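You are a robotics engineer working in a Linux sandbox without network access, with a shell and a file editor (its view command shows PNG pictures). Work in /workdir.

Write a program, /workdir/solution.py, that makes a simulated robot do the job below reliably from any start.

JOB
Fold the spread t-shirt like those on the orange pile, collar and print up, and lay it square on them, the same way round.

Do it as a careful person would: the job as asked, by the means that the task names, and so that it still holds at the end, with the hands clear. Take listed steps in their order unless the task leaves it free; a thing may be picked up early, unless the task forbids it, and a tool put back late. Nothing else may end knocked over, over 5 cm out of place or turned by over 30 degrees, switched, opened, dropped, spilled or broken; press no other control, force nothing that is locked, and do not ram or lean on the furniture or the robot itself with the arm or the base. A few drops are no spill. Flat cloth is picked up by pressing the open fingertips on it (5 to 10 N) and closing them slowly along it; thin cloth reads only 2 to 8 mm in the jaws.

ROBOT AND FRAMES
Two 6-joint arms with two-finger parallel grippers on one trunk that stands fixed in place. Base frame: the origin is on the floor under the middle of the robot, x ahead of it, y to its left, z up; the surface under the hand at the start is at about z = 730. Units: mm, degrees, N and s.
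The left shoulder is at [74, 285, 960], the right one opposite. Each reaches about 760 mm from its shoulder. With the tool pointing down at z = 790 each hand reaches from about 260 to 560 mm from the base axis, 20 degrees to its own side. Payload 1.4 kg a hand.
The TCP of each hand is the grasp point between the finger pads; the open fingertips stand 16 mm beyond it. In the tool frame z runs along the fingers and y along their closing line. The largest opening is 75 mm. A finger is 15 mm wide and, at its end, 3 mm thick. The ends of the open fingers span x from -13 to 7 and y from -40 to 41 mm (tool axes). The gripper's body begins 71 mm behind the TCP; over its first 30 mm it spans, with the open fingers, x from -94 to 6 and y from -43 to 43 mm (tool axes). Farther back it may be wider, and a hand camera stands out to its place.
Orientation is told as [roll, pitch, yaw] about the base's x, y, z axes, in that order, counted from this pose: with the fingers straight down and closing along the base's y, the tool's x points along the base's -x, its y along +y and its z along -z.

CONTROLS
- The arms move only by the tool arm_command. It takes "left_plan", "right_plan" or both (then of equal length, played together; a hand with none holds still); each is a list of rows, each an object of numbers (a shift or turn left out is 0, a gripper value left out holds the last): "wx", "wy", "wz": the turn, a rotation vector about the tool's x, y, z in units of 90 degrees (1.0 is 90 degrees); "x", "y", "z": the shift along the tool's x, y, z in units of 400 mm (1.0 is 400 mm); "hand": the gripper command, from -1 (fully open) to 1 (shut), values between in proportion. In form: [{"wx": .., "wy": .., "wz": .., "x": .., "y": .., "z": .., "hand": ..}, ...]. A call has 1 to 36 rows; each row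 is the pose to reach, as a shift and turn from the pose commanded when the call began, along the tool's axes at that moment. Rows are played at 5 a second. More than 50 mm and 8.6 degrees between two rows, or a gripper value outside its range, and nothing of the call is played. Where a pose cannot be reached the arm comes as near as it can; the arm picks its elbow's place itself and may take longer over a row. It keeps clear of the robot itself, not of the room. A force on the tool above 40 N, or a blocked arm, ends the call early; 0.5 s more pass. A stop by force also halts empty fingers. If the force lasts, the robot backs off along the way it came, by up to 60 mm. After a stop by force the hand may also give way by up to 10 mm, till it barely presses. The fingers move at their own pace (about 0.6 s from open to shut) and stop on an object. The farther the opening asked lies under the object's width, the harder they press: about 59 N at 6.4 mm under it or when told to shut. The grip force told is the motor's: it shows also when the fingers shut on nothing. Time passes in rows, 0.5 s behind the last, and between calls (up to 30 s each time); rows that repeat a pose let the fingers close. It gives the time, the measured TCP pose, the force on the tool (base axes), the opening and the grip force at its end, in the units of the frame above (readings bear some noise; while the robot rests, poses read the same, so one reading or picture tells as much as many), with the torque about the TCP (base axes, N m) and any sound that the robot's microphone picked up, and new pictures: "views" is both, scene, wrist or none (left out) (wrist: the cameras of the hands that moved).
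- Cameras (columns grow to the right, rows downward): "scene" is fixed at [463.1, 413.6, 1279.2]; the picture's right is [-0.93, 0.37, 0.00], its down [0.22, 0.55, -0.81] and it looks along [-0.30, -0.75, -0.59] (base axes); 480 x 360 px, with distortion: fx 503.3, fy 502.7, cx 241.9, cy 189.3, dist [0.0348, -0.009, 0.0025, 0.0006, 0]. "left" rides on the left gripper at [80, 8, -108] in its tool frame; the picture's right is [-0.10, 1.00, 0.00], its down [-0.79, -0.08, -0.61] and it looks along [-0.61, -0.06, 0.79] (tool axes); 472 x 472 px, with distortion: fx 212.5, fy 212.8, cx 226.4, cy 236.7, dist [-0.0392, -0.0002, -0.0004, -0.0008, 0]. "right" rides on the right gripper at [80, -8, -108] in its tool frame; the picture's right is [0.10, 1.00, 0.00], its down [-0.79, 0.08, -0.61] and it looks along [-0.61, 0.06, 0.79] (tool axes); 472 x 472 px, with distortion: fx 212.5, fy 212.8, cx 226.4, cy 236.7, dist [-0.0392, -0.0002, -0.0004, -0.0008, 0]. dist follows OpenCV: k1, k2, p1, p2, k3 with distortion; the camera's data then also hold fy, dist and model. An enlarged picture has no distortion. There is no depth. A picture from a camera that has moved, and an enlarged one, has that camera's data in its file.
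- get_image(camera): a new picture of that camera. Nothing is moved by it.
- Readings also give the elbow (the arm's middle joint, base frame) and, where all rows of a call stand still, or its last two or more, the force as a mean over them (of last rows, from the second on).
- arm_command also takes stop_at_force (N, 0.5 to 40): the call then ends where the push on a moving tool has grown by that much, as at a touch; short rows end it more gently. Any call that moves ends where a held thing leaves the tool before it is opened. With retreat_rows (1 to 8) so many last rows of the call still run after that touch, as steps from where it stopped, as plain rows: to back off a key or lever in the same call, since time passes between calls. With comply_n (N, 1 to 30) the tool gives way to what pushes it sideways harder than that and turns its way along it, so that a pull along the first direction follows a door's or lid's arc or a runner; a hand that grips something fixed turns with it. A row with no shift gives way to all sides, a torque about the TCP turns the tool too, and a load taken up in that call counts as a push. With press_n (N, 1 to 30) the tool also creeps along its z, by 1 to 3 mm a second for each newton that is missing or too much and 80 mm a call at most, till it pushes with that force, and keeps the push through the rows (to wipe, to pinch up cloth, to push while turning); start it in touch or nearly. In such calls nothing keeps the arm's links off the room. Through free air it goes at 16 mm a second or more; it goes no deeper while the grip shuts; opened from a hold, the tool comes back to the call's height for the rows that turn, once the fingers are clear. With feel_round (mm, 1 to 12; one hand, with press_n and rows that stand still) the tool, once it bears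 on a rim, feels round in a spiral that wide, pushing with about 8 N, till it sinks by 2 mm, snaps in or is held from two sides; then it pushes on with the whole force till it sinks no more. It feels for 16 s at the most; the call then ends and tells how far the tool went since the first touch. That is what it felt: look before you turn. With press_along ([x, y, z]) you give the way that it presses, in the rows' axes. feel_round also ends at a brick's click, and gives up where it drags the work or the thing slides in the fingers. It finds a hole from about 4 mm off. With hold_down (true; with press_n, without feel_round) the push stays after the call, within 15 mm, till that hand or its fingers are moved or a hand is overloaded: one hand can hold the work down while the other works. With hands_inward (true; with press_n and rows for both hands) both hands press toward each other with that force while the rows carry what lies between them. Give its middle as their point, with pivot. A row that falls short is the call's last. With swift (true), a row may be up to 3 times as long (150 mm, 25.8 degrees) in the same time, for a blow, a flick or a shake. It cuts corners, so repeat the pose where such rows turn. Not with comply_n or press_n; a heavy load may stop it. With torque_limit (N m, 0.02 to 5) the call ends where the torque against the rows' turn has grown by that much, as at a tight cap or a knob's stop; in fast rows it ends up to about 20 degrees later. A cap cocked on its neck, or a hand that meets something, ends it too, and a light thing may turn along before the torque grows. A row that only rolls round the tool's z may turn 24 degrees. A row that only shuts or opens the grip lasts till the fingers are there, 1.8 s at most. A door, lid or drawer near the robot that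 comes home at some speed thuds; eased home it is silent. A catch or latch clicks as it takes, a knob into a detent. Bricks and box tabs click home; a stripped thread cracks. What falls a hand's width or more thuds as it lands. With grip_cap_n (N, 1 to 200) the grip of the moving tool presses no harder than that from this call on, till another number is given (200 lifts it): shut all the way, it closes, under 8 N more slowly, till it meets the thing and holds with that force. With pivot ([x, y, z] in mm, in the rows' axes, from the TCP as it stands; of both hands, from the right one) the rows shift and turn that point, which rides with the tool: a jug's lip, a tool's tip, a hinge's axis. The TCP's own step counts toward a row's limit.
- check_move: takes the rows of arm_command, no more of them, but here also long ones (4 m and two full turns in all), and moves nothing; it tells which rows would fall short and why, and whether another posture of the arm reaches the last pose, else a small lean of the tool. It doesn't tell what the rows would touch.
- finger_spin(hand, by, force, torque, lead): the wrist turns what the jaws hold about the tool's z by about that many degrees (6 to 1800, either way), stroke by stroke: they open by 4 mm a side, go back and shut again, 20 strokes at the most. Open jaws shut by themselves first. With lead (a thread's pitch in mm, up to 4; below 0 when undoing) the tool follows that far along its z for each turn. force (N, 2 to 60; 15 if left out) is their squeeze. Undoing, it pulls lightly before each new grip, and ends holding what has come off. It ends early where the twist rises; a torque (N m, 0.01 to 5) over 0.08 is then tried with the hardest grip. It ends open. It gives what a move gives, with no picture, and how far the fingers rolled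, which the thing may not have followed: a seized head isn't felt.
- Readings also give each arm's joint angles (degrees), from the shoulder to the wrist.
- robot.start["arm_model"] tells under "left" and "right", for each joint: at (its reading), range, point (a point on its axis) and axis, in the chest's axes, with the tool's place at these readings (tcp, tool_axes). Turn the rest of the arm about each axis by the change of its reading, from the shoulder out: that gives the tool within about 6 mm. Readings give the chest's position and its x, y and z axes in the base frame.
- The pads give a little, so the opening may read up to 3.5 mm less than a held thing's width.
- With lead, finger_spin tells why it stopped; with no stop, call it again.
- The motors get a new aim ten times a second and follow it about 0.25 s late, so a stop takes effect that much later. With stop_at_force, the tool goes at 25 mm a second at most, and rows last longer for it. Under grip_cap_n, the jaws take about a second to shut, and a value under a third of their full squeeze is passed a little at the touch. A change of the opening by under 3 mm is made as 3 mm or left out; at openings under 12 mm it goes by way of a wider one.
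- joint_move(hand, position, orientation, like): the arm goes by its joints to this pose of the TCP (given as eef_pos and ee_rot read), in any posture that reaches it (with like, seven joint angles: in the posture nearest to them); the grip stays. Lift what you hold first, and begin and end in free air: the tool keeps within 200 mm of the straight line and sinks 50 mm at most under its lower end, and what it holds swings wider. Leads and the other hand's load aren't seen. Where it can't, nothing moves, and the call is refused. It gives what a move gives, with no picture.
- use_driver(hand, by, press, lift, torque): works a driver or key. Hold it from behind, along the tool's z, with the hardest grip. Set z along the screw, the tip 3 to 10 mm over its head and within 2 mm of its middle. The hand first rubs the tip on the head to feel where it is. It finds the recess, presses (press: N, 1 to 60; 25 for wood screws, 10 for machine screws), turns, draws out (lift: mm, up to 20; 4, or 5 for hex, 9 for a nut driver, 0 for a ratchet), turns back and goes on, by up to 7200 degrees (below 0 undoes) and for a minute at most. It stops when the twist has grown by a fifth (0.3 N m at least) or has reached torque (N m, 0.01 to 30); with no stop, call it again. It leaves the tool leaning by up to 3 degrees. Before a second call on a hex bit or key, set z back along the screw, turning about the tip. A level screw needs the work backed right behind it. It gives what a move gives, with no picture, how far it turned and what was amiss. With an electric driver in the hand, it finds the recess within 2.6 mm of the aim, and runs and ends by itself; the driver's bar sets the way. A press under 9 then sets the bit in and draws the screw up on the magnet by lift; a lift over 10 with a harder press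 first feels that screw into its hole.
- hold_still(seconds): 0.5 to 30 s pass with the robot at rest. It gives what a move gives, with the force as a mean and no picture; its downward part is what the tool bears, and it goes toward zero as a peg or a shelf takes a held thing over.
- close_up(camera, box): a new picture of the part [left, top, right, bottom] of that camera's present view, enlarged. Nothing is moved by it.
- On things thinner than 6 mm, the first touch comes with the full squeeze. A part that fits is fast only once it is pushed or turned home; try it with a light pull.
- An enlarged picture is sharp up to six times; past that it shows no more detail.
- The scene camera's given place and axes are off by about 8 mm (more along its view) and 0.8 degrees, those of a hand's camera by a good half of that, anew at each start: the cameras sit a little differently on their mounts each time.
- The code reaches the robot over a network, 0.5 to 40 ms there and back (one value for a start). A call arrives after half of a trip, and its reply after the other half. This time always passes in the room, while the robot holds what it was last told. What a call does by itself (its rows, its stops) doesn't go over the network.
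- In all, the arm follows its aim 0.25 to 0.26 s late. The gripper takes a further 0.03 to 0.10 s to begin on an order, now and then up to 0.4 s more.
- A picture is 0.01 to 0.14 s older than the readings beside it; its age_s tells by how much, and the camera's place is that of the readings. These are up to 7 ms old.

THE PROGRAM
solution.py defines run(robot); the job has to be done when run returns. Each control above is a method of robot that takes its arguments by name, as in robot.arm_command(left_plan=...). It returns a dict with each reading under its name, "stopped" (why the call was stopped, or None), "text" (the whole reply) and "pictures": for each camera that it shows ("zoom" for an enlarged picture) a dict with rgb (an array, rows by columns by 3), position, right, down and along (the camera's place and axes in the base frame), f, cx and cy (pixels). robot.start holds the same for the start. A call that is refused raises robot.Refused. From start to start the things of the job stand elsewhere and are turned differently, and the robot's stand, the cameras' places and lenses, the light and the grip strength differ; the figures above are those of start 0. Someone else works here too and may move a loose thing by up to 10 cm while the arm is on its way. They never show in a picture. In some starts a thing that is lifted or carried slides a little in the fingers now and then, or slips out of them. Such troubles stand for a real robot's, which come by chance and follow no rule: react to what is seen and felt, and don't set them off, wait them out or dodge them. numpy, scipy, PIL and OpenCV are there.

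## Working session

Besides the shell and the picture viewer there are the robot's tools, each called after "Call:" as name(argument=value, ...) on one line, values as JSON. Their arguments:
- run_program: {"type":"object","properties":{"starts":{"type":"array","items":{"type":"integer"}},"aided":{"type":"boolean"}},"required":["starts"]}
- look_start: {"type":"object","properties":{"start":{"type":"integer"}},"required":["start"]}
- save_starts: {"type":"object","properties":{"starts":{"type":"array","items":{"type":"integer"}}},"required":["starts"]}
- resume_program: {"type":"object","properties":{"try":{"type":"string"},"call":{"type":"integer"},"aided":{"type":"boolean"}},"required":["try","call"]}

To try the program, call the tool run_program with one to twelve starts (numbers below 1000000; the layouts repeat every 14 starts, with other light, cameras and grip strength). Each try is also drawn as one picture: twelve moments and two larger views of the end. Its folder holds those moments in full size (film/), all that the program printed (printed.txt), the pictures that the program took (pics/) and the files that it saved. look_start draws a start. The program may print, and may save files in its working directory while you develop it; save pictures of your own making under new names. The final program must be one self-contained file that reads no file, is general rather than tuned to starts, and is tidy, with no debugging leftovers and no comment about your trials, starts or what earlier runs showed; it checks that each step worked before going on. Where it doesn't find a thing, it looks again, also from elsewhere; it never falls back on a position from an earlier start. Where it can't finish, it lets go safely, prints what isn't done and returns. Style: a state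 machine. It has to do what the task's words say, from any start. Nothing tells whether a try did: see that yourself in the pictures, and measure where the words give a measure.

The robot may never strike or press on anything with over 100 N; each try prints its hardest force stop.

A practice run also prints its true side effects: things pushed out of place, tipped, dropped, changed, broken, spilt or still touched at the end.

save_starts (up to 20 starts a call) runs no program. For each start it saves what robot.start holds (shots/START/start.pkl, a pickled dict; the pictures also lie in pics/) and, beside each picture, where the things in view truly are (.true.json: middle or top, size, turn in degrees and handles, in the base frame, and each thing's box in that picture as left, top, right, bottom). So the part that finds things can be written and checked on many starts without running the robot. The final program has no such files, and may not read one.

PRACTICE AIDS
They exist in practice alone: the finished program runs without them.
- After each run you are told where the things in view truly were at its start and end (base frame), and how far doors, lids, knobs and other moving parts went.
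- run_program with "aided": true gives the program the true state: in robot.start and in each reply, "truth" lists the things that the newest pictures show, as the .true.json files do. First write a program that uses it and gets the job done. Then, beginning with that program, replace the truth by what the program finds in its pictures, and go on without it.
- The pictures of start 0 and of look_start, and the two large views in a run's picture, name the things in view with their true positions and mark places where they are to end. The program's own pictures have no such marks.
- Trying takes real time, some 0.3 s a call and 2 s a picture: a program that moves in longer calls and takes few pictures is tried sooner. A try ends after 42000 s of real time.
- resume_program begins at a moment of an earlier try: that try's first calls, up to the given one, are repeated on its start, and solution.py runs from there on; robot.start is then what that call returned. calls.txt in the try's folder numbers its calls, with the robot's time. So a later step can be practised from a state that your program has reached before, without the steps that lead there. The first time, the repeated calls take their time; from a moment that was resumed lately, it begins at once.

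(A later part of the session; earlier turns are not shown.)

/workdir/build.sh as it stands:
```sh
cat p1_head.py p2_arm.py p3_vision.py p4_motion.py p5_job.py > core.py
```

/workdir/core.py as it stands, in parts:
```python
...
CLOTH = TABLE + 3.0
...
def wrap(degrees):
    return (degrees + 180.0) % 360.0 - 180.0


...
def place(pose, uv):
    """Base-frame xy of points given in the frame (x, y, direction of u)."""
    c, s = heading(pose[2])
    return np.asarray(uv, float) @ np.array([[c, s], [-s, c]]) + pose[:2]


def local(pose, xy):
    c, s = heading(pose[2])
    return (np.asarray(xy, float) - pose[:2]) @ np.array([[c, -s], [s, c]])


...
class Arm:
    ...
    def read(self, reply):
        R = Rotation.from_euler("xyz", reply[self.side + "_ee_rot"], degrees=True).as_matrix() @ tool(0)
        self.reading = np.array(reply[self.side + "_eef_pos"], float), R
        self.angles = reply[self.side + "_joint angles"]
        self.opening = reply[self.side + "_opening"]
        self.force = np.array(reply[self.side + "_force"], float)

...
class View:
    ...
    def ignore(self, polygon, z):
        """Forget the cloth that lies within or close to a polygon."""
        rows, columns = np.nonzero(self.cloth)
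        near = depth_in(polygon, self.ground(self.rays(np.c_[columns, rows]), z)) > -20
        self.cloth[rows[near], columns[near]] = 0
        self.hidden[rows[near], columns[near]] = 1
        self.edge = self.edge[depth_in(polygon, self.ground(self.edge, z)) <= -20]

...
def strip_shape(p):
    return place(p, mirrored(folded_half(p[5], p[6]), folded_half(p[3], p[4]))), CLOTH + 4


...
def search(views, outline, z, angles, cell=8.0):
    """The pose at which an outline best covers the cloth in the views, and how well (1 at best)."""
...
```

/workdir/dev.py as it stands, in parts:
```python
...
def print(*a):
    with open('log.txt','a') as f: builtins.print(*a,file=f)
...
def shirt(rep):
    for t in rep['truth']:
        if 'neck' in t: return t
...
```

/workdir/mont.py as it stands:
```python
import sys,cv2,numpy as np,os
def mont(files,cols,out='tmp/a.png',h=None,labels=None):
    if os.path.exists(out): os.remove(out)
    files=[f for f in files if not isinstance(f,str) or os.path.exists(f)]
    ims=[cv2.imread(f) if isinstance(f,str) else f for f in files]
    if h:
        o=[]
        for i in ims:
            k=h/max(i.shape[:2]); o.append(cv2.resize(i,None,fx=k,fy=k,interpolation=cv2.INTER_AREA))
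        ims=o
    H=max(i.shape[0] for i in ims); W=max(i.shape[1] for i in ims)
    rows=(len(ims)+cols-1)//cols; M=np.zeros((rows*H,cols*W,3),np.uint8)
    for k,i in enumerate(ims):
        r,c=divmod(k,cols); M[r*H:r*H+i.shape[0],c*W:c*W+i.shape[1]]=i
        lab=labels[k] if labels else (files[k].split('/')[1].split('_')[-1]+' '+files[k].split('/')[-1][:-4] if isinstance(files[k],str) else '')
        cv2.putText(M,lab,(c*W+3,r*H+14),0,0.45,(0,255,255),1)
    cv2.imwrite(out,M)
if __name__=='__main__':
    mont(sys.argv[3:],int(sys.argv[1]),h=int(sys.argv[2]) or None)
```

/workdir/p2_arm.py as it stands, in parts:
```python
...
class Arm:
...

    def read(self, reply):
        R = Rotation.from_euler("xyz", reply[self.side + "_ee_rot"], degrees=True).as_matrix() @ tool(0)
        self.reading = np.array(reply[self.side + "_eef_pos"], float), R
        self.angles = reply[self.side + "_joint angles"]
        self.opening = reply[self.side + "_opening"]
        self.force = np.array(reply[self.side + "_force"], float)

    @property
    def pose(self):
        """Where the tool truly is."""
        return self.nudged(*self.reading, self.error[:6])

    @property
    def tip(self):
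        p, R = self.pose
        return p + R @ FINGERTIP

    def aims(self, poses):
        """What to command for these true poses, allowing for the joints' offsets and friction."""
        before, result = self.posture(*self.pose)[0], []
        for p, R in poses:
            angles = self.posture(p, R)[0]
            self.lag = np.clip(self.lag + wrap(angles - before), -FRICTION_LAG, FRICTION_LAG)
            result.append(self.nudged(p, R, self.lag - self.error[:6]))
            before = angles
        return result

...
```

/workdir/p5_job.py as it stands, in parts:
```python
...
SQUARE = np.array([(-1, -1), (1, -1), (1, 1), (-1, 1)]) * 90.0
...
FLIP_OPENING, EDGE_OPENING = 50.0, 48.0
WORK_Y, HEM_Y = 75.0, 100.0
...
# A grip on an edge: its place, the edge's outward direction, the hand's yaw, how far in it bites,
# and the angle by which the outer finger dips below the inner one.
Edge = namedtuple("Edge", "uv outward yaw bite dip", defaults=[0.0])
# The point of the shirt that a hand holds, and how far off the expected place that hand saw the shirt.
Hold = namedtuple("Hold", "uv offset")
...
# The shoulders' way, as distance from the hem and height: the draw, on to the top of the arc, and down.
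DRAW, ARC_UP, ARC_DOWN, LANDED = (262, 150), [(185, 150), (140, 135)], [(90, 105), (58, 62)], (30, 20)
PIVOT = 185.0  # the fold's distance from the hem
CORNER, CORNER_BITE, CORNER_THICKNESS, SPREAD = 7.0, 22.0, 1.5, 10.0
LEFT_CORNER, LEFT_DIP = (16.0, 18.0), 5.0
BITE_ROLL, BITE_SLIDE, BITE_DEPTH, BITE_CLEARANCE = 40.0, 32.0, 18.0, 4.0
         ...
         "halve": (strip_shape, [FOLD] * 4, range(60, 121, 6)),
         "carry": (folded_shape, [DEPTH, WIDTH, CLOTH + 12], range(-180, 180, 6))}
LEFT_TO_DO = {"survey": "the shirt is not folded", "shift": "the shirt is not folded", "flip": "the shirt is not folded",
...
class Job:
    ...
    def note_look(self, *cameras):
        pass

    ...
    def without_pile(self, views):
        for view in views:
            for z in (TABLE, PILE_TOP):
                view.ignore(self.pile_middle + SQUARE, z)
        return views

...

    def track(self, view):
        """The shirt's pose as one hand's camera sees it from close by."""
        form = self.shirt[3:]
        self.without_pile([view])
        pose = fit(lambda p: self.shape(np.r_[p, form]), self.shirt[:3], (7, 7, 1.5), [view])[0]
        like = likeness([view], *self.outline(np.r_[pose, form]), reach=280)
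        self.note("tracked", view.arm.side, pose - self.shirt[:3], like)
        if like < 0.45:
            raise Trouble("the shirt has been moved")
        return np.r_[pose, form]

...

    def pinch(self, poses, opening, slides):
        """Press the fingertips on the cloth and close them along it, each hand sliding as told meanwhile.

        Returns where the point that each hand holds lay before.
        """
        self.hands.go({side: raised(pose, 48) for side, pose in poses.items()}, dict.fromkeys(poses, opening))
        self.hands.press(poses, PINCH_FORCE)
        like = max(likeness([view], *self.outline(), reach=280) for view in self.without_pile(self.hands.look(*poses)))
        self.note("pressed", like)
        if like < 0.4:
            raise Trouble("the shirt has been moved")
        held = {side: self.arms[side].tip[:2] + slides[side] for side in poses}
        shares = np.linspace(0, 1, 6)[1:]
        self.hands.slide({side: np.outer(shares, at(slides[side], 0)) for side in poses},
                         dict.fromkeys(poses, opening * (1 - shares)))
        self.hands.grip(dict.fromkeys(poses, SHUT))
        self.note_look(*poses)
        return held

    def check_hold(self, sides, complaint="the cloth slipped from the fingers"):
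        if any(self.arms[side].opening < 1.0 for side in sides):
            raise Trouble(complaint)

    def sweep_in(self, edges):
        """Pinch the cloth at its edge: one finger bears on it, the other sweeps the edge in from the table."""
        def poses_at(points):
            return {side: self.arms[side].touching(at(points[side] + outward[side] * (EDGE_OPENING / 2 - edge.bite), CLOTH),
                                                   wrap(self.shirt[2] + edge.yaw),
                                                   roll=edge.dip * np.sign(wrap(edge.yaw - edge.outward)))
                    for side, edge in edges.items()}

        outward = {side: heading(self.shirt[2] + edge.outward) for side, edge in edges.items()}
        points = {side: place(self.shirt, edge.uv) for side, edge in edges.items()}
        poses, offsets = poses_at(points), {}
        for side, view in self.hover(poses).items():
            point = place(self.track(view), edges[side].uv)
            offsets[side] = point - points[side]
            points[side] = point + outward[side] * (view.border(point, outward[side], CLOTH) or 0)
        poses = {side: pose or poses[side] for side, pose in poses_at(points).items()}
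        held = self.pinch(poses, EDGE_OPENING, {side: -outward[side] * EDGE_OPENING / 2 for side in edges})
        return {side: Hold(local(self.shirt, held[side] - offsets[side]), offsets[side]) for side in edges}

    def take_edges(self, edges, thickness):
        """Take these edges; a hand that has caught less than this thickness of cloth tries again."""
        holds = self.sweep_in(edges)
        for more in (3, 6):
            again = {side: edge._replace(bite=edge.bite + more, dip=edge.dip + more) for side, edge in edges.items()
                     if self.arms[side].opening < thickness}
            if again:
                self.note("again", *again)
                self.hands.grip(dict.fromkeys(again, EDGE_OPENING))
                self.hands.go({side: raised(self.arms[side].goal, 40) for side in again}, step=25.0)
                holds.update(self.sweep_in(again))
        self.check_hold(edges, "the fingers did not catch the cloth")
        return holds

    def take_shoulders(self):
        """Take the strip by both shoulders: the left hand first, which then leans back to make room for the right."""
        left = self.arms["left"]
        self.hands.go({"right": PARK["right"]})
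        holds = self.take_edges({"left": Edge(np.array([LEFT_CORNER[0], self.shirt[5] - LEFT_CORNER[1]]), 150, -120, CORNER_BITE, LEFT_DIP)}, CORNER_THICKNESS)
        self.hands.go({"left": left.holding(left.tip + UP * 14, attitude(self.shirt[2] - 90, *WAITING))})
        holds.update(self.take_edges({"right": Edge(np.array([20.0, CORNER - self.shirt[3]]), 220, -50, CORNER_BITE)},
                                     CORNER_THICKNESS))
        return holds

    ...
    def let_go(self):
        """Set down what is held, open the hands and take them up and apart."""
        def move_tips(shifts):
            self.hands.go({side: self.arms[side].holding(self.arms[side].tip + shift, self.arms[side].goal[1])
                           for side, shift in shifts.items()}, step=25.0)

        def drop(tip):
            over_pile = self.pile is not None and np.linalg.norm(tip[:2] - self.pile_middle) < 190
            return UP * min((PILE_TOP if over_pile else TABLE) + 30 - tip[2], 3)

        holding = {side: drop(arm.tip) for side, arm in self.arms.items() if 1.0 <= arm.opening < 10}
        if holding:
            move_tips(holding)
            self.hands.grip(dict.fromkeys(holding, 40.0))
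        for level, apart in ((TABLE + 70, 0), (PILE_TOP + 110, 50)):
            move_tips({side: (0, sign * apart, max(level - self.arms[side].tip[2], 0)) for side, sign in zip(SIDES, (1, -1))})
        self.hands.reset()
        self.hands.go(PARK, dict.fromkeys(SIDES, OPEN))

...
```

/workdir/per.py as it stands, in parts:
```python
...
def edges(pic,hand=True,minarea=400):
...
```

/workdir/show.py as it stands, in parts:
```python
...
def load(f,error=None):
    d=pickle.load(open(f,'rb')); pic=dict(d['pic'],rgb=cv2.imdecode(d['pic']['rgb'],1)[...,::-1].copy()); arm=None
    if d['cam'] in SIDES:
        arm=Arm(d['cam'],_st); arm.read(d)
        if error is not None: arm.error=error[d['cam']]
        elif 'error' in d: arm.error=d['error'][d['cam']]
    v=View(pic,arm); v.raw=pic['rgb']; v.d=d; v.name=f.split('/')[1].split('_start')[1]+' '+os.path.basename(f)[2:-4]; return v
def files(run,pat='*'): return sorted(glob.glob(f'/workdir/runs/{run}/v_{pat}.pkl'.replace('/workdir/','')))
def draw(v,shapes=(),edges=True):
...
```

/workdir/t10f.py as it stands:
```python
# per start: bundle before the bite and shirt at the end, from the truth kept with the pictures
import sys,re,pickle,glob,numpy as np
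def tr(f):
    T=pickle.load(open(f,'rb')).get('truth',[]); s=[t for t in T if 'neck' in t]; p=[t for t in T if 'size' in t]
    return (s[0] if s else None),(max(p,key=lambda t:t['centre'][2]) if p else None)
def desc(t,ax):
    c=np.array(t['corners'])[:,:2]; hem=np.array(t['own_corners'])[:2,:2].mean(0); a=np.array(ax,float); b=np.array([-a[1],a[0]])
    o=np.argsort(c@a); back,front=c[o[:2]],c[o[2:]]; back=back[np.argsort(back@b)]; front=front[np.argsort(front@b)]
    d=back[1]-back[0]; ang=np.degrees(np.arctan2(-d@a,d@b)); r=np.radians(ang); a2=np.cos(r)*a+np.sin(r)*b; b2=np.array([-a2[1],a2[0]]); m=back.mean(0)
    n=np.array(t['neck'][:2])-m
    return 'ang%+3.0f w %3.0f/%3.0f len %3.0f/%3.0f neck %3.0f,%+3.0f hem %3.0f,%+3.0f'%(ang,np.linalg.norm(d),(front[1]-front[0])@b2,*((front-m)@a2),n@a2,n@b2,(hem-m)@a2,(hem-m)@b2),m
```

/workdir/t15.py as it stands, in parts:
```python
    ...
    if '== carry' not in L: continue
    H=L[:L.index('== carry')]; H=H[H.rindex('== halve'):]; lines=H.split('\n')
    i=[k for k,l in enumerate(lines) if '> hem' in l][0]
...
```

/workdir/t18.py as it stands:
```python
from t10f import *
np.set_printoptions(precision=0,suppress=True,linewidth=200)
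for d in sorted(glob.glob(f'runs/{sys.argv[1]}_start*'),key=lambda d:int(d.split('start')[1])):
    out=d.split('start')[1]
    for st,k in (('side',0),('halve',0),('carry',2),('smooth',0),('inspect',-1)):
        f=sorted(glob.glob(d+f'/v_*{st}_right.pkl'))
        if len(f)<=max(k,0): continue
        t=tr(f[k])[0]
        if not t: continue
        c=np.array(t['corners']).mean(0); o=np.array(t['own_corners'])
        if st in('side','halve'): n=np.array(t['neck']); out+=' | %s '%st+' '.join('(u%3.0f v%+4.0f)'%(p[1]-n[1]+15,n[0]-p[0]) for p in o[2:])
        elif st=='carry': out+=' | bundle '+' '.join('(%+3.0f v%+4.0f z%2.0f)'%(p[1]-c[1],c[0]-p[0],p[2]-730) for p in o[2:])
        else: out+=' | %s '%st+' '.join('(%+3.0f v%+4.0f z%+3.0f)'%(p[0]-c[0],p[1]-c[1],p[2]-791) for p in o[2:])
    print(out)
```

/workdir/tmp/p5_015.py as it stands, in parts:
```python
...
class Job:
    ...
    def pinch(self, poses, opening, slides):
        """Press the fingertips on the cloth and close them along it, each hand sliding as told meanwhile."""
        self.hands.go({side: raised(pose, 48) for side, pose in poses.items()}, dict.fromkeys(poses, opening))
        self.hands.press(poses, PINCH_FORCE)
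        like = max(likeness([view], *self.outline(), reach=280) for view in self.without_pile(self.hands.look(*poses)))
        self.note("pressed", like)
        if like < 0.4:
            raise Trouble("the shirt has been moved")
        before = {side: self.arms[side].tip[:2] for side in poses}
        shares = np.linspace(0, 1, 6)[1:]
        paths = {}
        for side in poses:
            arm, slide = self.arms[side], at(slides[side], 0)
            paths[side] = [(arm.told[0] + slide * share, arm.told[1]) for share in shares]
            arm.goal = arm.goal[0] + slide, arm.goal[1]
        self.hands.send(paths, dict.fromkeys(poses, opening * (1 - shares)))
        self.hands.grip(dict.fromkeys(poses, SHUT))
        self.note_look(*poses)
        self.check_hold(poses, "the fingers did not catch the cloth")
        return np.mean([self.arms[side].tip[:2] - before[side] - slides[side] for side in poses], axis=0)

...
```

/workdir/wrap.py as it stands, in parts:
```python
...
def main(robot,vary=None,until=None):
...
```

View /workdir/tmp/a.png

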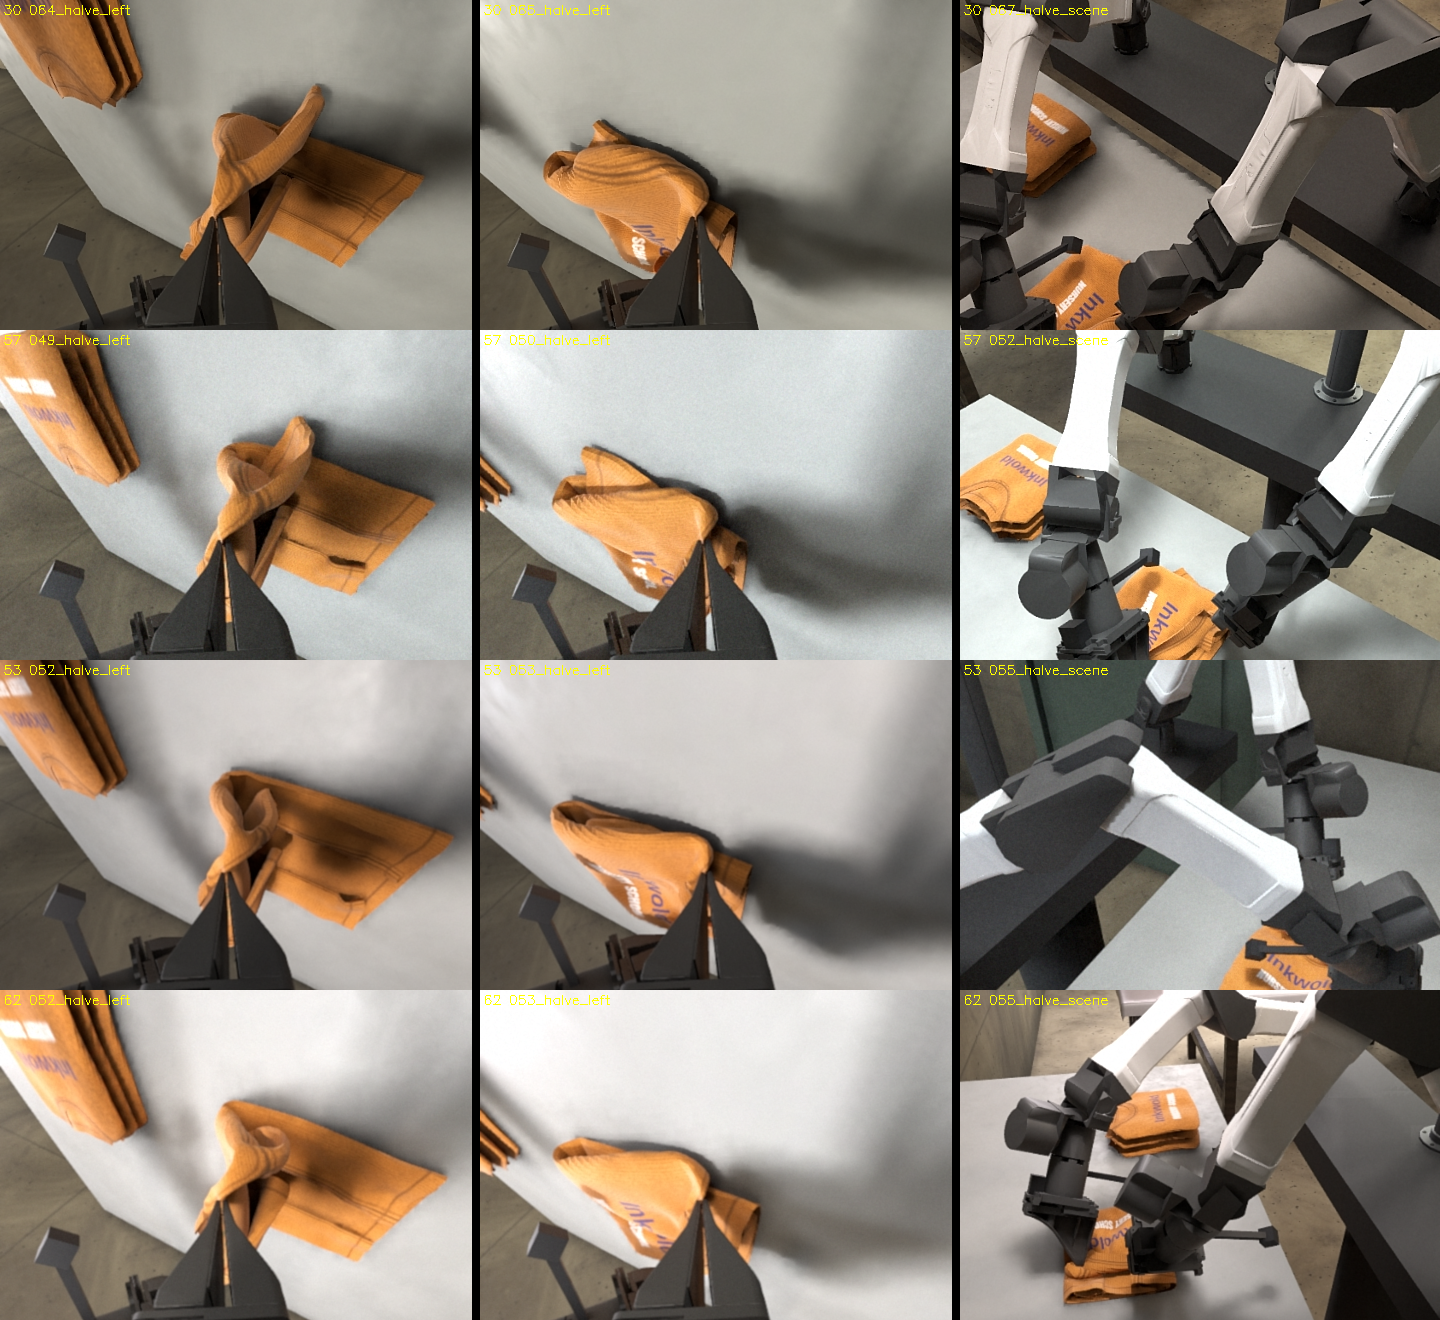

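```bash
cd /workdir; for r in 017 018 021; do echo RUN $r $(python3 t18.py $r | sed 's/| side.*| halve (.*) (\(.*\)) | bundle (.*) (\(.*\)) | smooth.*/ \1 -> \2;/' | cut -c1-60); done; for r in 012 015 017 018 021; do f=$(ls runs/${r}_start*/core_used.py | head -1); echo == $r; grep -E "^(WAITING|RISING|ALOFT|LANDING|DRAW|CORNER|SHOULDER|LEANS|HALVE|TAKING)" $f | cut -c1-190; grep -E "Edge\(np.array\(\[(20|LEFT)" $f | cut -c1-190; done
```

```text
RUN 017 0 u 93 v -36 -> -13 v +54 z 9; 1 u 87 v -41 -> +13 v +18 z 5; 2 u106 v -48 -> -37 v +16 z 5; 3 u 98 v -46 -> -21 v +6 z 6; 4 u 93 v -56 -> -52 v +57 z 9; 5 u 91 v -43 -> -42 v +24 z14; 6 u107 v -56 -> -15 v +34 z 9; 7 u 97 v -34 -> -47 v +47 z15; 8 u 96 v -40 -> -57 v +36 z12; 9 u 98 v -30 -> -30 v +78 z16; 10 u 78 v -31 -> +8 v +6 z11; 11 u 91 v -26 -> -42 v +41 z10;
RUN 018 30 | side (u 93 v +58) (u 90 v+221) | halve (u 92 v +55) (u 31 u110 v -56 -> -51 v +30 z 7; 32 u106 v -41 -> -2 v -24 z 6; 33 u 91 v -37 -> -35 v +16 z 5; 34 u104 v -59 -> -26 v +20 z21; 35 u103 v -34 -> -33 v +52 z 9; 36 u 86 v -38 -> -32 v +12 z 5; 37 u 97 v -55 -> -30 v +4 z 8; 38 u 94 v -20 -> -64 v +10 z 9; 39 u100 v -34 -> -26 v +45 z19; 40 u 99 v -38 -> -42 v +34 z 9; 41 | side (u 91 v +50) (u 98 v+221) | halve (u 89 v +51) (u
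RUN 021 30 u 95 v -37 -> -62 v +66 z10; 41 u 93 v -43 -> -58 v +86 z 5; 45 u112 v -40 -> -54 v +62 z14; 46 u108 v -48 -> -44 v +84 z12; 47 u 93 v -33 -> -49 v +72 z18; 48 u105 v -61 -> -24 v -5 z 5; 49 u 98 v -55 -> -22 v +56 z11; 50 u104 v -56 -> -60 v +61 z14; 51 u 88 v -22 -> -58 v +72 z13; 52 u 94 v -50 -> -47 v +84 z10; 53 u104 v -34 -> -33 v +28 z 7; 54 u 87 v -47 -> -46 v +4 z19;
== 012
RISING = {"left": (-25, 33, -10), "right": (30, 14, 22)}
ALOFT = {"left": (5, 15, -33), "right": (18, 24, 30)}
LANDING = {"left": (3, 20, -30), "right": (20, 28, 30)}
CORNER, LAND, STRETCH, SWEEP = 4.0, 8.0, 0.0, (40.0, 0.0)
DRAW, ARC = (110.0, 308.0), [(185, 105), (120, 90), (60, 55)]
        self.take_edges({"left": Edge(np.array([20.0, self.shirt[5] - CORNER]), 150, -120, 30, 32),
                         "right": Edge(np.array([20.0, CORNER - self.shirt[3]]), 220, -50, 30, 8)})
== 015
RISING = {"left": (-25, 33, -10), "right": (30, 14, 22)}
ALOFT = {"left": (5, 15, -33), "right": (18, 24, 30)}
LANDING = {"left": (3, 20, -30), "right": (20, 28, 30)}
DRAW, ARC_UP, ARC_DOWN, LANDED = (262, 150), [(185, 150), (140, 135)], [(100, 105), (68, 62)], (48, 20)
CORNER = 7.0
        self.take_edges({"left": Edge(np.array([20.0, self.shirt[5] - CORNER]), 150, -120, 30, 32),
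                         "right": Edge(np.array([20.0, CORNER - self.shirt[3]]), 220, -50, 30, 8)})
== 017
RISING = {"left": (-25, 33, -10), "right": (30, 14, 22)}
ALOFT = {"left": (5, 15, -33), "right": (18, 24, 30)}
LANDING = {"left": (3, 20, -30), "right": (20, 28, 30)}
DRAW, ARC_UP, ARC_DOWN, LANDED = (262, 150), [(185, 150), (140, 135)], [(100, 105), (68, 62)], (41, 20)
CORNER, CORNER_BITE = 7.0, 30.0
        grips, offsets = self.take_edges({"left": Edge(np.array([20.0, self.shirt[5] - CORNER]), 150, -120, CORNER_BITE, 32),
                                          "right": Edge(np.array([20.0, CORNER - self.shirt[3]]), 220, -50, CORNER_BITE, 8)})
== 018
RISING = {"left": (-25, 33, -10), "right": (30, 14, 22)}
ALOFT = {"left": (5, 15, -33), "right": (18, 24, 30)}
LANDING = {"left": (3, 20, -30), "right": (20, 28, 30)}
DRAW, ARC_UP, ARC_DOWN, LANDED = (262, 150), [(185, 150), (140, 135)], [(82, 105), (50, 62)], (14, 20)
CORNER, CORNER_BITE, CORNER_THICKNESS, CORNER_TILTS = 7.0, 22.0, 1.85, (32, 8)
        corners = {"left": Edge(np.array([20.0, self.shirt[5] - CORNER]), 150, -120, CORNER_BITE, CORNER_TILTS[0]),
                   "right": Edge(np.array([20.0, CORNER - self.shirt[3]]), 220, -50, CORNER_BITE, CORNER_TILTS[1])}
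== 021
WAITING = (-15, 42, -15)
RISING = {"left": (-25, 33, -10), "right": (30, 14, 22)}
ALOFT = {"left": (5, 15, -33), "right": (18, 24, 30)}
LANDING = {"left": (3, 20, -30), "right": (20, 28, 30)}
DRAW, ARC_UP, ARC_DOWN, LANDED = (262, 150), [(185, 150), (140, 135)], [(90, 105), (58, 62)], (22, 20)
CORNER, CORNER_BITE, CORNER_THICKNESS, SPREAD = 7.0, 22.0, 1.5, 6.0
        holds = self.take_edges({"left": Edge(np.array([20.0, self.shirt[5] - CORNER]), 150, -120, CORNER_BITE)}, CORNER_THICKNESS)
        holds.update(self.take_edges({"right": Edge(np.array([20.0, CORNER - self.shirt[3]]), 220, -50, CORNER_BITE)},
```

```bash
cd /workdir; grep -h "> hem" runs/022_start*/log.txt; grep -h "HEM_Y" runs/012_start0/core_used.py | head -2; grep -h "> grips" runs/022_start*/log.txt; grep -n -B12 -A22 "TROUBLE the cloth slipped" runs/022_start56/log.txt | cut -c1-250
```

```text
  > hem [490.2  89.   86.9] [ 15.5 -11.   -2.6] [0.9] 83
  > hem [483.1  99.1  93.1] [-8.9 -0.9  0.2] [1.] 95
  > hem [486.1 112.7  89.4] [-2.7 12.7 -1.9] [1.] 97
  > hem [486.5 104.4  85.9] [ 4.1  4.4 -2.1] [1.] 87
  > hem [462.   98.5  90.7] [-22.4  -1.5   1.2] [0.9] 104
  > hem [493.8  90.4  88.7] [ 7.3 -9.6 -0.8] [0.9] 77
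  > hem [490.7 107.   90. ] [ 1.1  7.  -2.2] [1.] 96
  > hem [500.5  99.   86.2] [22.4 -1.  -3.1] [1.] 75
  > hem [492.4 103.3  86. ] [ 8.7  3.3 -3.5] [0.9] 83
  > hem [496.9  97.   93.6] [ 3.3 -3.  -0.1] [1.] 90
  > hem [492.6 109.6  87.5] [1.5 9.6 1. ] [0.9] 99
WORK_Y, HEM_Y = 75.0, 100.0
        hem = (HEM_Y - line[1]) / heading(line[2])[1]
  > grips [38.8 64.8] [-6.1  7.4] [ 59.  -29.4] [7.5 7.9]
  > grips [35.3 48.2] [-10.    3.6] [ 45.8 -53.7] [-2.3 -8.4]
  > grips [30.6 53.3] [-11.4   1. ] [ 40.9 -61.4] [-11.6  -0.6]
  > grips [34.8 59.6] [-6.7  2.3] [ 47.7 -56.2] [ 0.1 -4.9]
  > grips [39.  66.1] [-7.8  4.4] [ 44.6 -56.1] [-2.5  6.4]
  > grips [34.2 55.5] [-2.7  4. ] [ 41.5 -62.1] [1.8 5.3]
  > grips [42.2 68.9] [-1.7  5. ] [ 51.7 -34.8] [9.3 2.7]
  > grips [31.8 51.8] [-4.5  6.2] [ 48.9 -49.8] [ 2.2 -0.5]
  > grips [41.6 54.6] [-7.5  1.5] [ 55.5 -45.9] [13.5  6.4]
  > grips [35.1 61.8] [-11.    1.6] [ 38.3 -63.5] [-7.2  1.3]
  > grips [31.8 56.3] [0.8 4.5] [ 39.6 -60.5] [-1.2  2.2]
  > grips [34.1 61.6] [-8.1  3.9] [ 38. -59.] [-9.2  1.4]
92-  #96 t107.8 r1927 r tip[588,-114,786] err[-1,-1,1] told[4,6,-7] F[-7,-2,0] op 48.1/0 
93-  #97 t108.6 r1951 r tip[589,-112,764] err[0,1,2] told[-5,1,-15] F[1,0,2] op 48.1/0 
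94-  #98 t109.3 r1971 r tip[590,-111,752] err[1,2,4] told[-6,-1,-17] F[2,0,2] op 48.1/0 
95-  #99 t110.6 r2009 r tip[591,-112,744] err[1,1,8] told[-25,-9,-48] F[1,0,12] op 48.1/0 
96-  #100 t111.3 r2029 r tip[591,-111,745] err[1,2,8] told[-19,-7,-40] F[-4,-2,11] op 48.1/0 
97-  > pressed 0.95
98-  #102 t113.5 r2098 r tip[586,-101,745] err[12,-5,8] told[-30,0,-40] F[3,0,11] op 2.7/24 
99-      T mid [494  34 736] top 755 neck [ 515 -135  740] hem [434 222 500 233] slv [452 -73 543 -57]
100-  #103 t114.2 r2112 r tip[586,-101,745] err[12,-5,8] told[-30,0,-40] F[2,-1,11] op 2.7/24 
101-  > grips [34.2 55.5] [-2.7  4. ] [ 41.5 -62.1] [1.8 5.3]
102-  #105 t118.7 r2225 l tip[438,-43,866] err[1,2,-5] told[-1,-1,11] F[4,-3,0] op 0.8/59 | r tip[573,-32,860] err[-5,2,-5] told[8,1,-3] F[-8,-3,0] op 2.7/24 
103-      T mid [484 -18 764] top 881 neck [497 -51 858] hem [430 109 499 121] slv [441 -34 445 -39]
104:  > TROUBLE the cloth slipped from the fingers
105-== recover after call 105
106-  #106 t120.3 r2256 r tip[562,-31,764] err[-11,1,4] told[6,-1,-18] F[-2,-1,4] op 2.7/24 
107-      T mid [479 -12 754] top 871 neck [498 -48 807] hem [430 109 499 121] slv [436 -27 442 -36]
108-  #107 t121.2 r2274 r tip[572,-28,762] err[-1,4,2] told[-4,-4,-17] F[-1,1,2] op 39.7/0 
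109-      T mid [477 -16 755] top 872 neck [480 -57 814] hem [430 110 499 121] slv [433 -30 442 -36]
110-  #108 t122.2 r2293 l tip[442,-41,867] err[1,1,0] told[0,-1,6] F[0,0,-1] op 0.8/59 | r tip[573,-28,794] err[1,1,-6] told[2,1,18] F[0,1,-1] op 39.7/0 
111-      T mid [472 -16 754] top 872 neck [474 -58 810] hem [430 112 500 121] slv [428 -29 436 -34]
112-  #109 t123.7 r2327 l tip[443,7,897] err[2,-2,-3] told[-7,5,5] F[4,-2,0] op 0.8/59 | r tip[578,-77,893] err[4,0,-7] told[-3,-1,21] F[0,0,-1] op 39.7/0 
113-      T mid [469   4 764] top 903 neck [453  46 834] hem [431 114 501 121] slv [444  16 420  23]
114-  joint_move left None
115-      T mid [469   4 763] top 903 neck [458  48 835] hem [431 114 501 121] slv [446  16 417  21]
116-  joint_move right None
117-  #112 t127.9 r2395 l tip[315,426,975] err[0,-4,0] told[-2,7,1] F[-3,-2,-2] op 75.1/0 | r tip[317,-427,975] err[3,2,0] told[-11,-3,2] F[3,-2,1] op 74.8/0 
118-      T mid [470   6 745] top 789 neck [464  62 751] hem [431 114 501 121] slv [468  23 421  23]
119-  #113 t130.2 r2400 l tip[413,189,992] err[-1,0,-4] told[1,0,0] F[-3,2,-1] op 75.1/0 | r tip[406,-137,993] err[-1,1,-1] told[1,0,-2] F[-5,-2,-3] op 74.8/0 
120-  > forms ('shift', 0.0) ('side', 0.24) ('halve', 0.52) ('carry', 0.96)
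121-== carry after call 116
122-  #117 t133.5 r2408 r tip[315,-511,994] err[-3,-1,-2] told[0,-3,0] F[-3,3,-2] op 74.8/0 
123-  #119 t135.9 r2413 r tip[324,-560,925] err[-1,-1,-2] told[6,-4,-3] F[-3,4,0] op 74.8/0 
124-  > pile [ 405.4 -529.5 -180.3  188.6  163.9  785.6] 1.0
125-  #121 t139.6 r2420 r tip[470,-14,891] err[-2,4,1] told[0,-3,-6] F[-7,-4,-2] op 74.8/0 
126-  #123 t141.7 r2425 r tip[455,35,893] err[1,0,2] told[4,3,-7] F[-6,-6,-2] op 74.8/0 
```

```bash
cd /workdir; python3 - <<'E'
from show import *
ims=[];lab=[]
for s in (30,57,61,64):
    fs=files(f'022_start{s}','*halve_right')
    job=pickle.loads(pickle.load(open(sorted(glob.glob(f'runs/022_start{s}/state_*_halve.pkl'))[-1],'rb'))[2])
    L=open(f'runs/022_start{s}/log.txt').read(); L=L[L.rindex('== halve'):]
    import re
    sh=np.array(re.search(r'> located \[(.*?)\]',L).group(1).split(),float); print(s,sh,re.findall(r'> tracked right (.*)',L)[0])
    for f in fs[-4:-1]:
        v=load(f); im=draw(v,[strip_shape(sh)],edges=False); ims.append(im[20:320,60:400]); lab.append(v.name)
mont(ims,3,labels=lab,h=330)
E
```

```text
30 [ 482.5 -170.2   90.4   74.9   81.    94.8   89.6] [8.8 4.  3.3] 0.87
57 [ 496.7 -141.3   90.8   73.6   83.1   98.1   89.3] [9.9 0.9 1.5] 0.91
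61 [ 478.  -144.    89.    83.4   82.    89.6   92. ] [13.6  5.8  0.4] 0.88
64 [ 507.3 -144.4   92.8   87.5   82.    83.5   90.3] [-3.3 10.8 -6.1] 0.91
```

View /workdir/tmp/a.png

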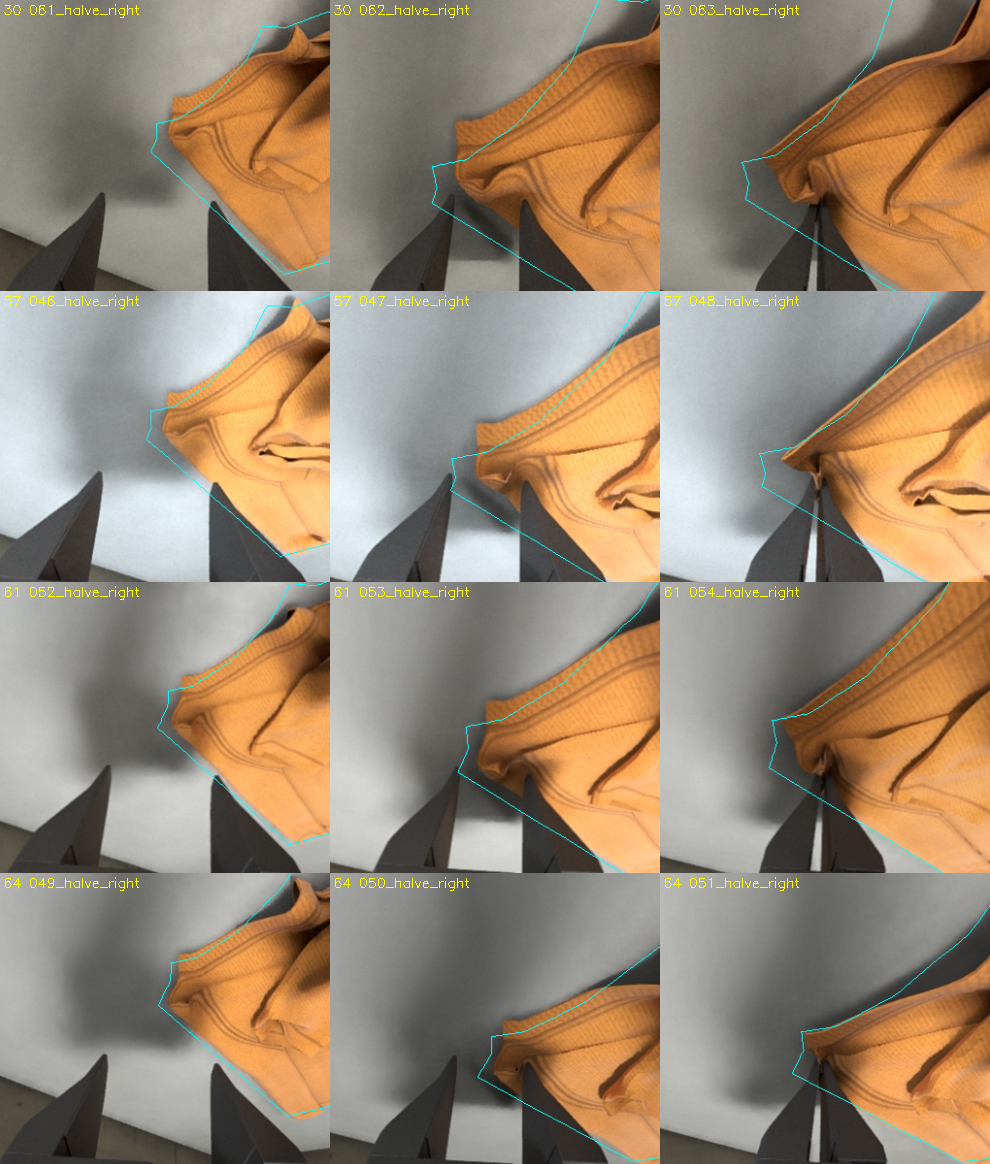

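```bash
cd /workdir; python3 - <<'E'
from show import *
ims=[];lab=[]
for s,ks in ((30,(0,1,2,3)),(61,(0,1,2)),(46,(0,)),(54,(0,))):
    fs=files(f'022_start{s}','*halve_left'); vs=[load(f) for f in fs]
    k=[i for i in range(len(vs)-1) if 40<vs[i].arm.opening<55]
    for i in k:
        for v in vs[i:i+2]:
            ims.append(v.raw[...,::-1][120:260,140:320]); lab.append(v.name[:7]+' %.1f'%v.arm.opening)
mont(ims,4,labels=lab,h=250)
E
python3 t16.py 022 | grep -E "start(30|61|46|54) l" | cut -c1-170
```

```text
_start30 l inner higher by deg: press   4.9 closed   3.6 (told   4.6)  tipz 737.2 737.2 moved 11.2 side -6.8 tilt 22 F [-3.  2.  9.] [ 2. -6.  6.] op 0.0 0.0 FAIL
_start30 l inner higher by deg: press   7.8 closed   6.3 (told   8.3)  tipz 738.4 736.9 moved  1.9 side -6.4 tilt 25 F [-3.  5. 10.] [ 0. -6. 10.] op 0.0 0.0 FAIL
_start30 l inner higher by deg: press  11.1 closed   9.6 (told  12.8)  tipz 740.5 736.6 moved  6.8 side -9.1 tilt 30 F [-2.  1.  9.] [ 1. -4. 10.] op 0.0 0.0 FAIL
_start30 l inner higher by deg: press   5.0 closed   3.5 (told   5.3)  tipz 737.5 737.0 moved  7.4 side -6.4 tilt 24 F [-2.  3.  9.] [ 0. -4.  7.] op 2.0 2.0 
_start46 l inner higher by deg: press   4.9 closed   3.7 (told   7.5)  tipz 733.8 733.7 moved 11.6 side -6.3 tilt 24 F [-4.  5.  9.] [ 0. -5. 10.] op 2.6 2.6 
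_start54 l inner higher by deg: press   4.7 closed   3.6 (told   4.4)  tipz 735.8 735.0 moved 10.0 side -4.9 tilt 20 F [-0.  0.  9.] [ 1. -5. 10.] op 2.4 2.4 
_start61 l inner higher by deg: press   4.4 closed   3.1 (told   4.8)  tipz 744.3 743.7 moved  9.9 side -9.6 tilt 21 F [-2.  3.  7.] [ 1. -5.  8.] op 0.0 0.0 FAIL
_start61 l inner higher by deg: press   7.9 closed   4.7 (told   9.6)  tipz 745.8 742.7 moved -13.5 side -2.9 tilt 24 F [-5.  7. 10.] [-2. -6. 10.] op 0.0 0.0 FAIL
_start61 l inner higher by deg: press  10.5 closed   8.5 (told  10.9)  tipz 746.8 743.8 moved  6.9 side -10.0 tilt 25 F [-4.  4. 10.] [ 1. -5.  8.] op 1.6 1.6 
```

View /workdir/tmp/a.png

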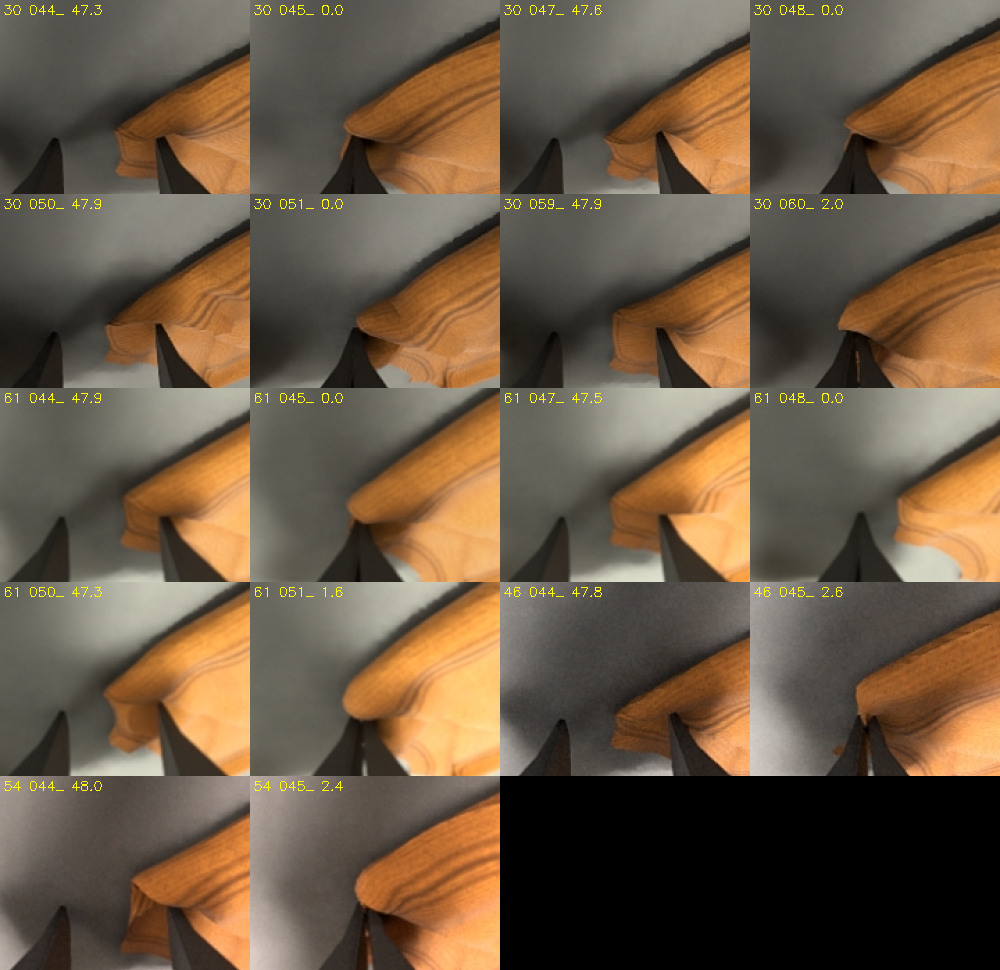

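```bash
cd /workdir; grep -h -A400 "== shift" runs/022_start*/log.txt | awk '/== flip/{f=1} /== shift/{f=0} !f' | grep -o "op 0\.[0-9]" | sort | uniq -c; cp p5_job.py tmp/p5_022.py; python3 - <<'E'
s=open('p5_job.py').read()
def rep(a,b):
    global s
    assert s.count(a)==1,(a,s.count(a)); s=s.replace(a,b)
rep('''# and the angle by which the outer finger dips below the inner one.
Edge = namedtuple("Edge", "uv outward yaw bite dip", defaults=[0.0])''','''# the angle by which the outer finger dips below the inner one, and how far friction holds the hand back.
Edge = namedtuple("Edge", "uv outward yaw bite dip lag", defaults=[0.0, 0.0])''')
rep('''LEFT_CORNER, LEFT_DIP = (16.0, 18.0), 5.0''','''LEFT_CORNER, LEFT_GRIP = (20.0, 7.0), (135, -135, 22, 3, 10)''')
rep('''LEFT_CORNER[1]]), 150, -120, CORNER_BITE, LEFT_DIP)}''','''LEFT_CORNER[1]]), *LEFT_GRIP)}''')
rep('''WORK_Y, HEM_Y = 75.0, 100.0''','''WORK_Y, HEM_Y = 105.0, 100.0''')
rep('''DRAW, ARC_UP, ARC_DOWN, LANDED = (262, 150), [(185, 150), (140, 135)], [(90, 105), (58, 62)], (30, 20)''',
    '''DRAW, ARC_UP, ARC_DOWN, LANDED = (292, 110), [(185, 110), (140, 112)], [(95, 98), (62, 62)], (36, 20)''')
rep('''    def track(self, view):
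        """The shirt's pose as one hand's camera sees it from close by."""
        form = self.shirt[3:]
        self.without_pile([view])
''','''    def track(self, view):
        """The shirt's pose as one hand's camera sees it from close by, leaving out what the other hand holds up."""
        form = self.shirt[3:]
        self.without_pile([view])
        for arm in self.arms.values():
            if arm.holds:
                view.ignore(place(np.r_[arm.tip[:2], self.shirt[2]], SQUARE), CLOTH)
''')
rep('''    def pinch(self, poses, opening, slides):
        """Press the fingertips on the cloth and close them along it, each hand sliding as told meanwhile.

        Returns where the point that each hand holds lay before.
        """''','''    def pinch(self, poses, opening, slides):
        """Press the fingertips on the cloth and close them along it, each hand sliding as told meanwhile.

        Returns where the fingertips' middle lay before.
        """''')
rep('''        held = {side: self.arms[side].tip[:2] + slides[side] for side in poses}
''','''        before = {side: self.arms[side].tip[:2] for side in poses}
''')
rep('''        self.note_look(*poses)
        return held
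''','''        self.note_look(*poses)
        return before
''')
rep('''        held = self.pinch(poses, EDGE_OPENING, {side: -outward[side] * EDGE_OPENING / 2 for side in edges})
        return {side: Hold(local(self.shirt, held[side] - offsets[side]), offsets[side]) for side in edges}
''','''        middles = self.pinch(poses, EDGE_OPENING, {side: -outward[side] * (EDGE_OPENING / 2 + edge.lag) for side, edge in edges.items()})
        return {side: Hold(local(self.shirt, middles[side] - outward[side] * EDGE_OPENING / 2 - offsets[side]), offsets[side])
                for side in edges}
''')
rep('''        if any(self.arms[side].opening < 1.0 for side in sides):''','''        if not all(self.arms[side].holds for side in sides):''')
rep('''            again = {side: edge._replace(bite=edge.bite + more, dip=edge.dip + more) for side, edge in edges.items()''',
    '''            again = {side: edge._replace(bite=edge.bite + more, dip=3, lag=10 + more) for side, edge in edges.items()''')
rep('''for side, arm in self.arms.items() if 1.0 <= arm.opening < 10}''','''for side, arm in self.arms.items() if arm.opening < 10}''')
rep('''CLOTH + 12], range(-180, 180, 6))}''','''CLOTH + 12], range(-204, -59, 6))}''')
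open('p5_job.py','w').write(s)
s=open('p2_arm.py').read()
rep('''    def aims(self, poses):''','''    @property
    def holds(self):
        """True if the fingers are shut with cloth between them."""
        return 0.3 < self.opening < 10

    def aims(self, poses):''')
open('p2_arm.py','w').write(s)
E
sh build.sh; cat > solution.py <<'E'
import sys; sys.path.insert(0,'/workdir')
import wrap, core
L=[dict(LEFT_GRIP=(135,-135,22,3,10)),dict(LEFT_GRIP=(150,-120,22,3,10),LEFT_CORNER=(20,9)),dict(LEFT_GRIP=(140,-130,22,0,5))]
H=[dict(),dict(DRAW=(310,92),ARC_UP=[(185,92),(135,92)],ARC_DOWN=[(90,80),(58,52)]),dict(ARC_UP=[(230,100),(185,95),(135,100)],ARC_DOWN=[(90,90),(58,55)],SPREAD=5)]
V={k:{**L[k%3],**H[k//3%3]} for k in range(14)}
D={k:getattr(core,k) for v in V.values() for k in v}
def vary(s):
    v=V.get(s%14,{})
    for k,x in {**D,**v}.items(): setattr(core,k,x)
    return {k:x for k,x in v.items()}
def run(robot): wrap.main(robot,vary)
E
cp solution.py tmp/sol_023.py; (VARY=1 python3 mock.py q 0 1 2 3 4 5 6 > tmp/m1.txt 2>&1 &  VARY=1 python3 mock.py q 7 8 9 10 11 12 13 > tmp/m2.txt 2>&1; wait); cat tmp/m1.txt tmp/m2.txt
```

```text
     95 op 0.0
0 t=185 calls 126 pics 41 survey:46 shift:160 flip:75 side:53 halve:32 carry:314 smooth:535 inspect:533
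1 t=184 calls 128 pics 41 survey:62 shift:170 flip:80 side:54 halve:32 carry:312 smooth:484 inspect:527
2 t=182 calls 126 pics 41 survey:48 shift:163 flip:80 side:58 halve:34 carry:307 smooth:491 inspect:525
3 t=180 calls 123 pics 41 survey:73 shift:173 flip:75 side:56 halve:32 carry:314 smooth:500 inspect:525
4 t=183 calls 125 pics 41 survey:47 shift:163 flip:66 side:55 halve:29 carry:315 smooth:509 inspect:533
5 t=179 calls 122 pics 41 survey:74 shift:172 flip:76 side:56 halve:29 carry:317 smooth:481 inspect:528
6 t=182 calls 125 pics 41 survey:82 shift:174 flip:54 side:57 halve:33 carry:309 smooth:498 inspect:525
7 t=182 calls 126 pics 41 survey:54 shift:167 flip:78 side:57 halve:29 carry:315 smooth:499 inspect:528
8 t=192 calls 133 pics 44 survey:58 shift:128 flip:76 side:54 halve:26 carry:316 smooth:475 inspect:530
9 t=185 calls 127 pics 41 survey:46 shift:164 flip:86 side:58 halve:29 carry:300 smooth:516 inspect:533
10 t=188 calls 131 pics 41 survey:60 shift:169 flip:81 side:57 halve:31 carry:289 smooth:534 inspect:533
11 t=196 calls 136 pics 44 survey:67 shift:170 flip:102 side:55 halve:30 carry:304 smooth:473 inspect:528
12 t=184 calls 127 pics 41 survey:43 shift:163 flip:68 side:55 halve:29 carry:313 smooth:509 inspect:531
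13 t=186 calls 128 pics 41 survey:40 shift:155 flip:81 side:56 halve:28 carry:313 smooth:514 inspect:533
```

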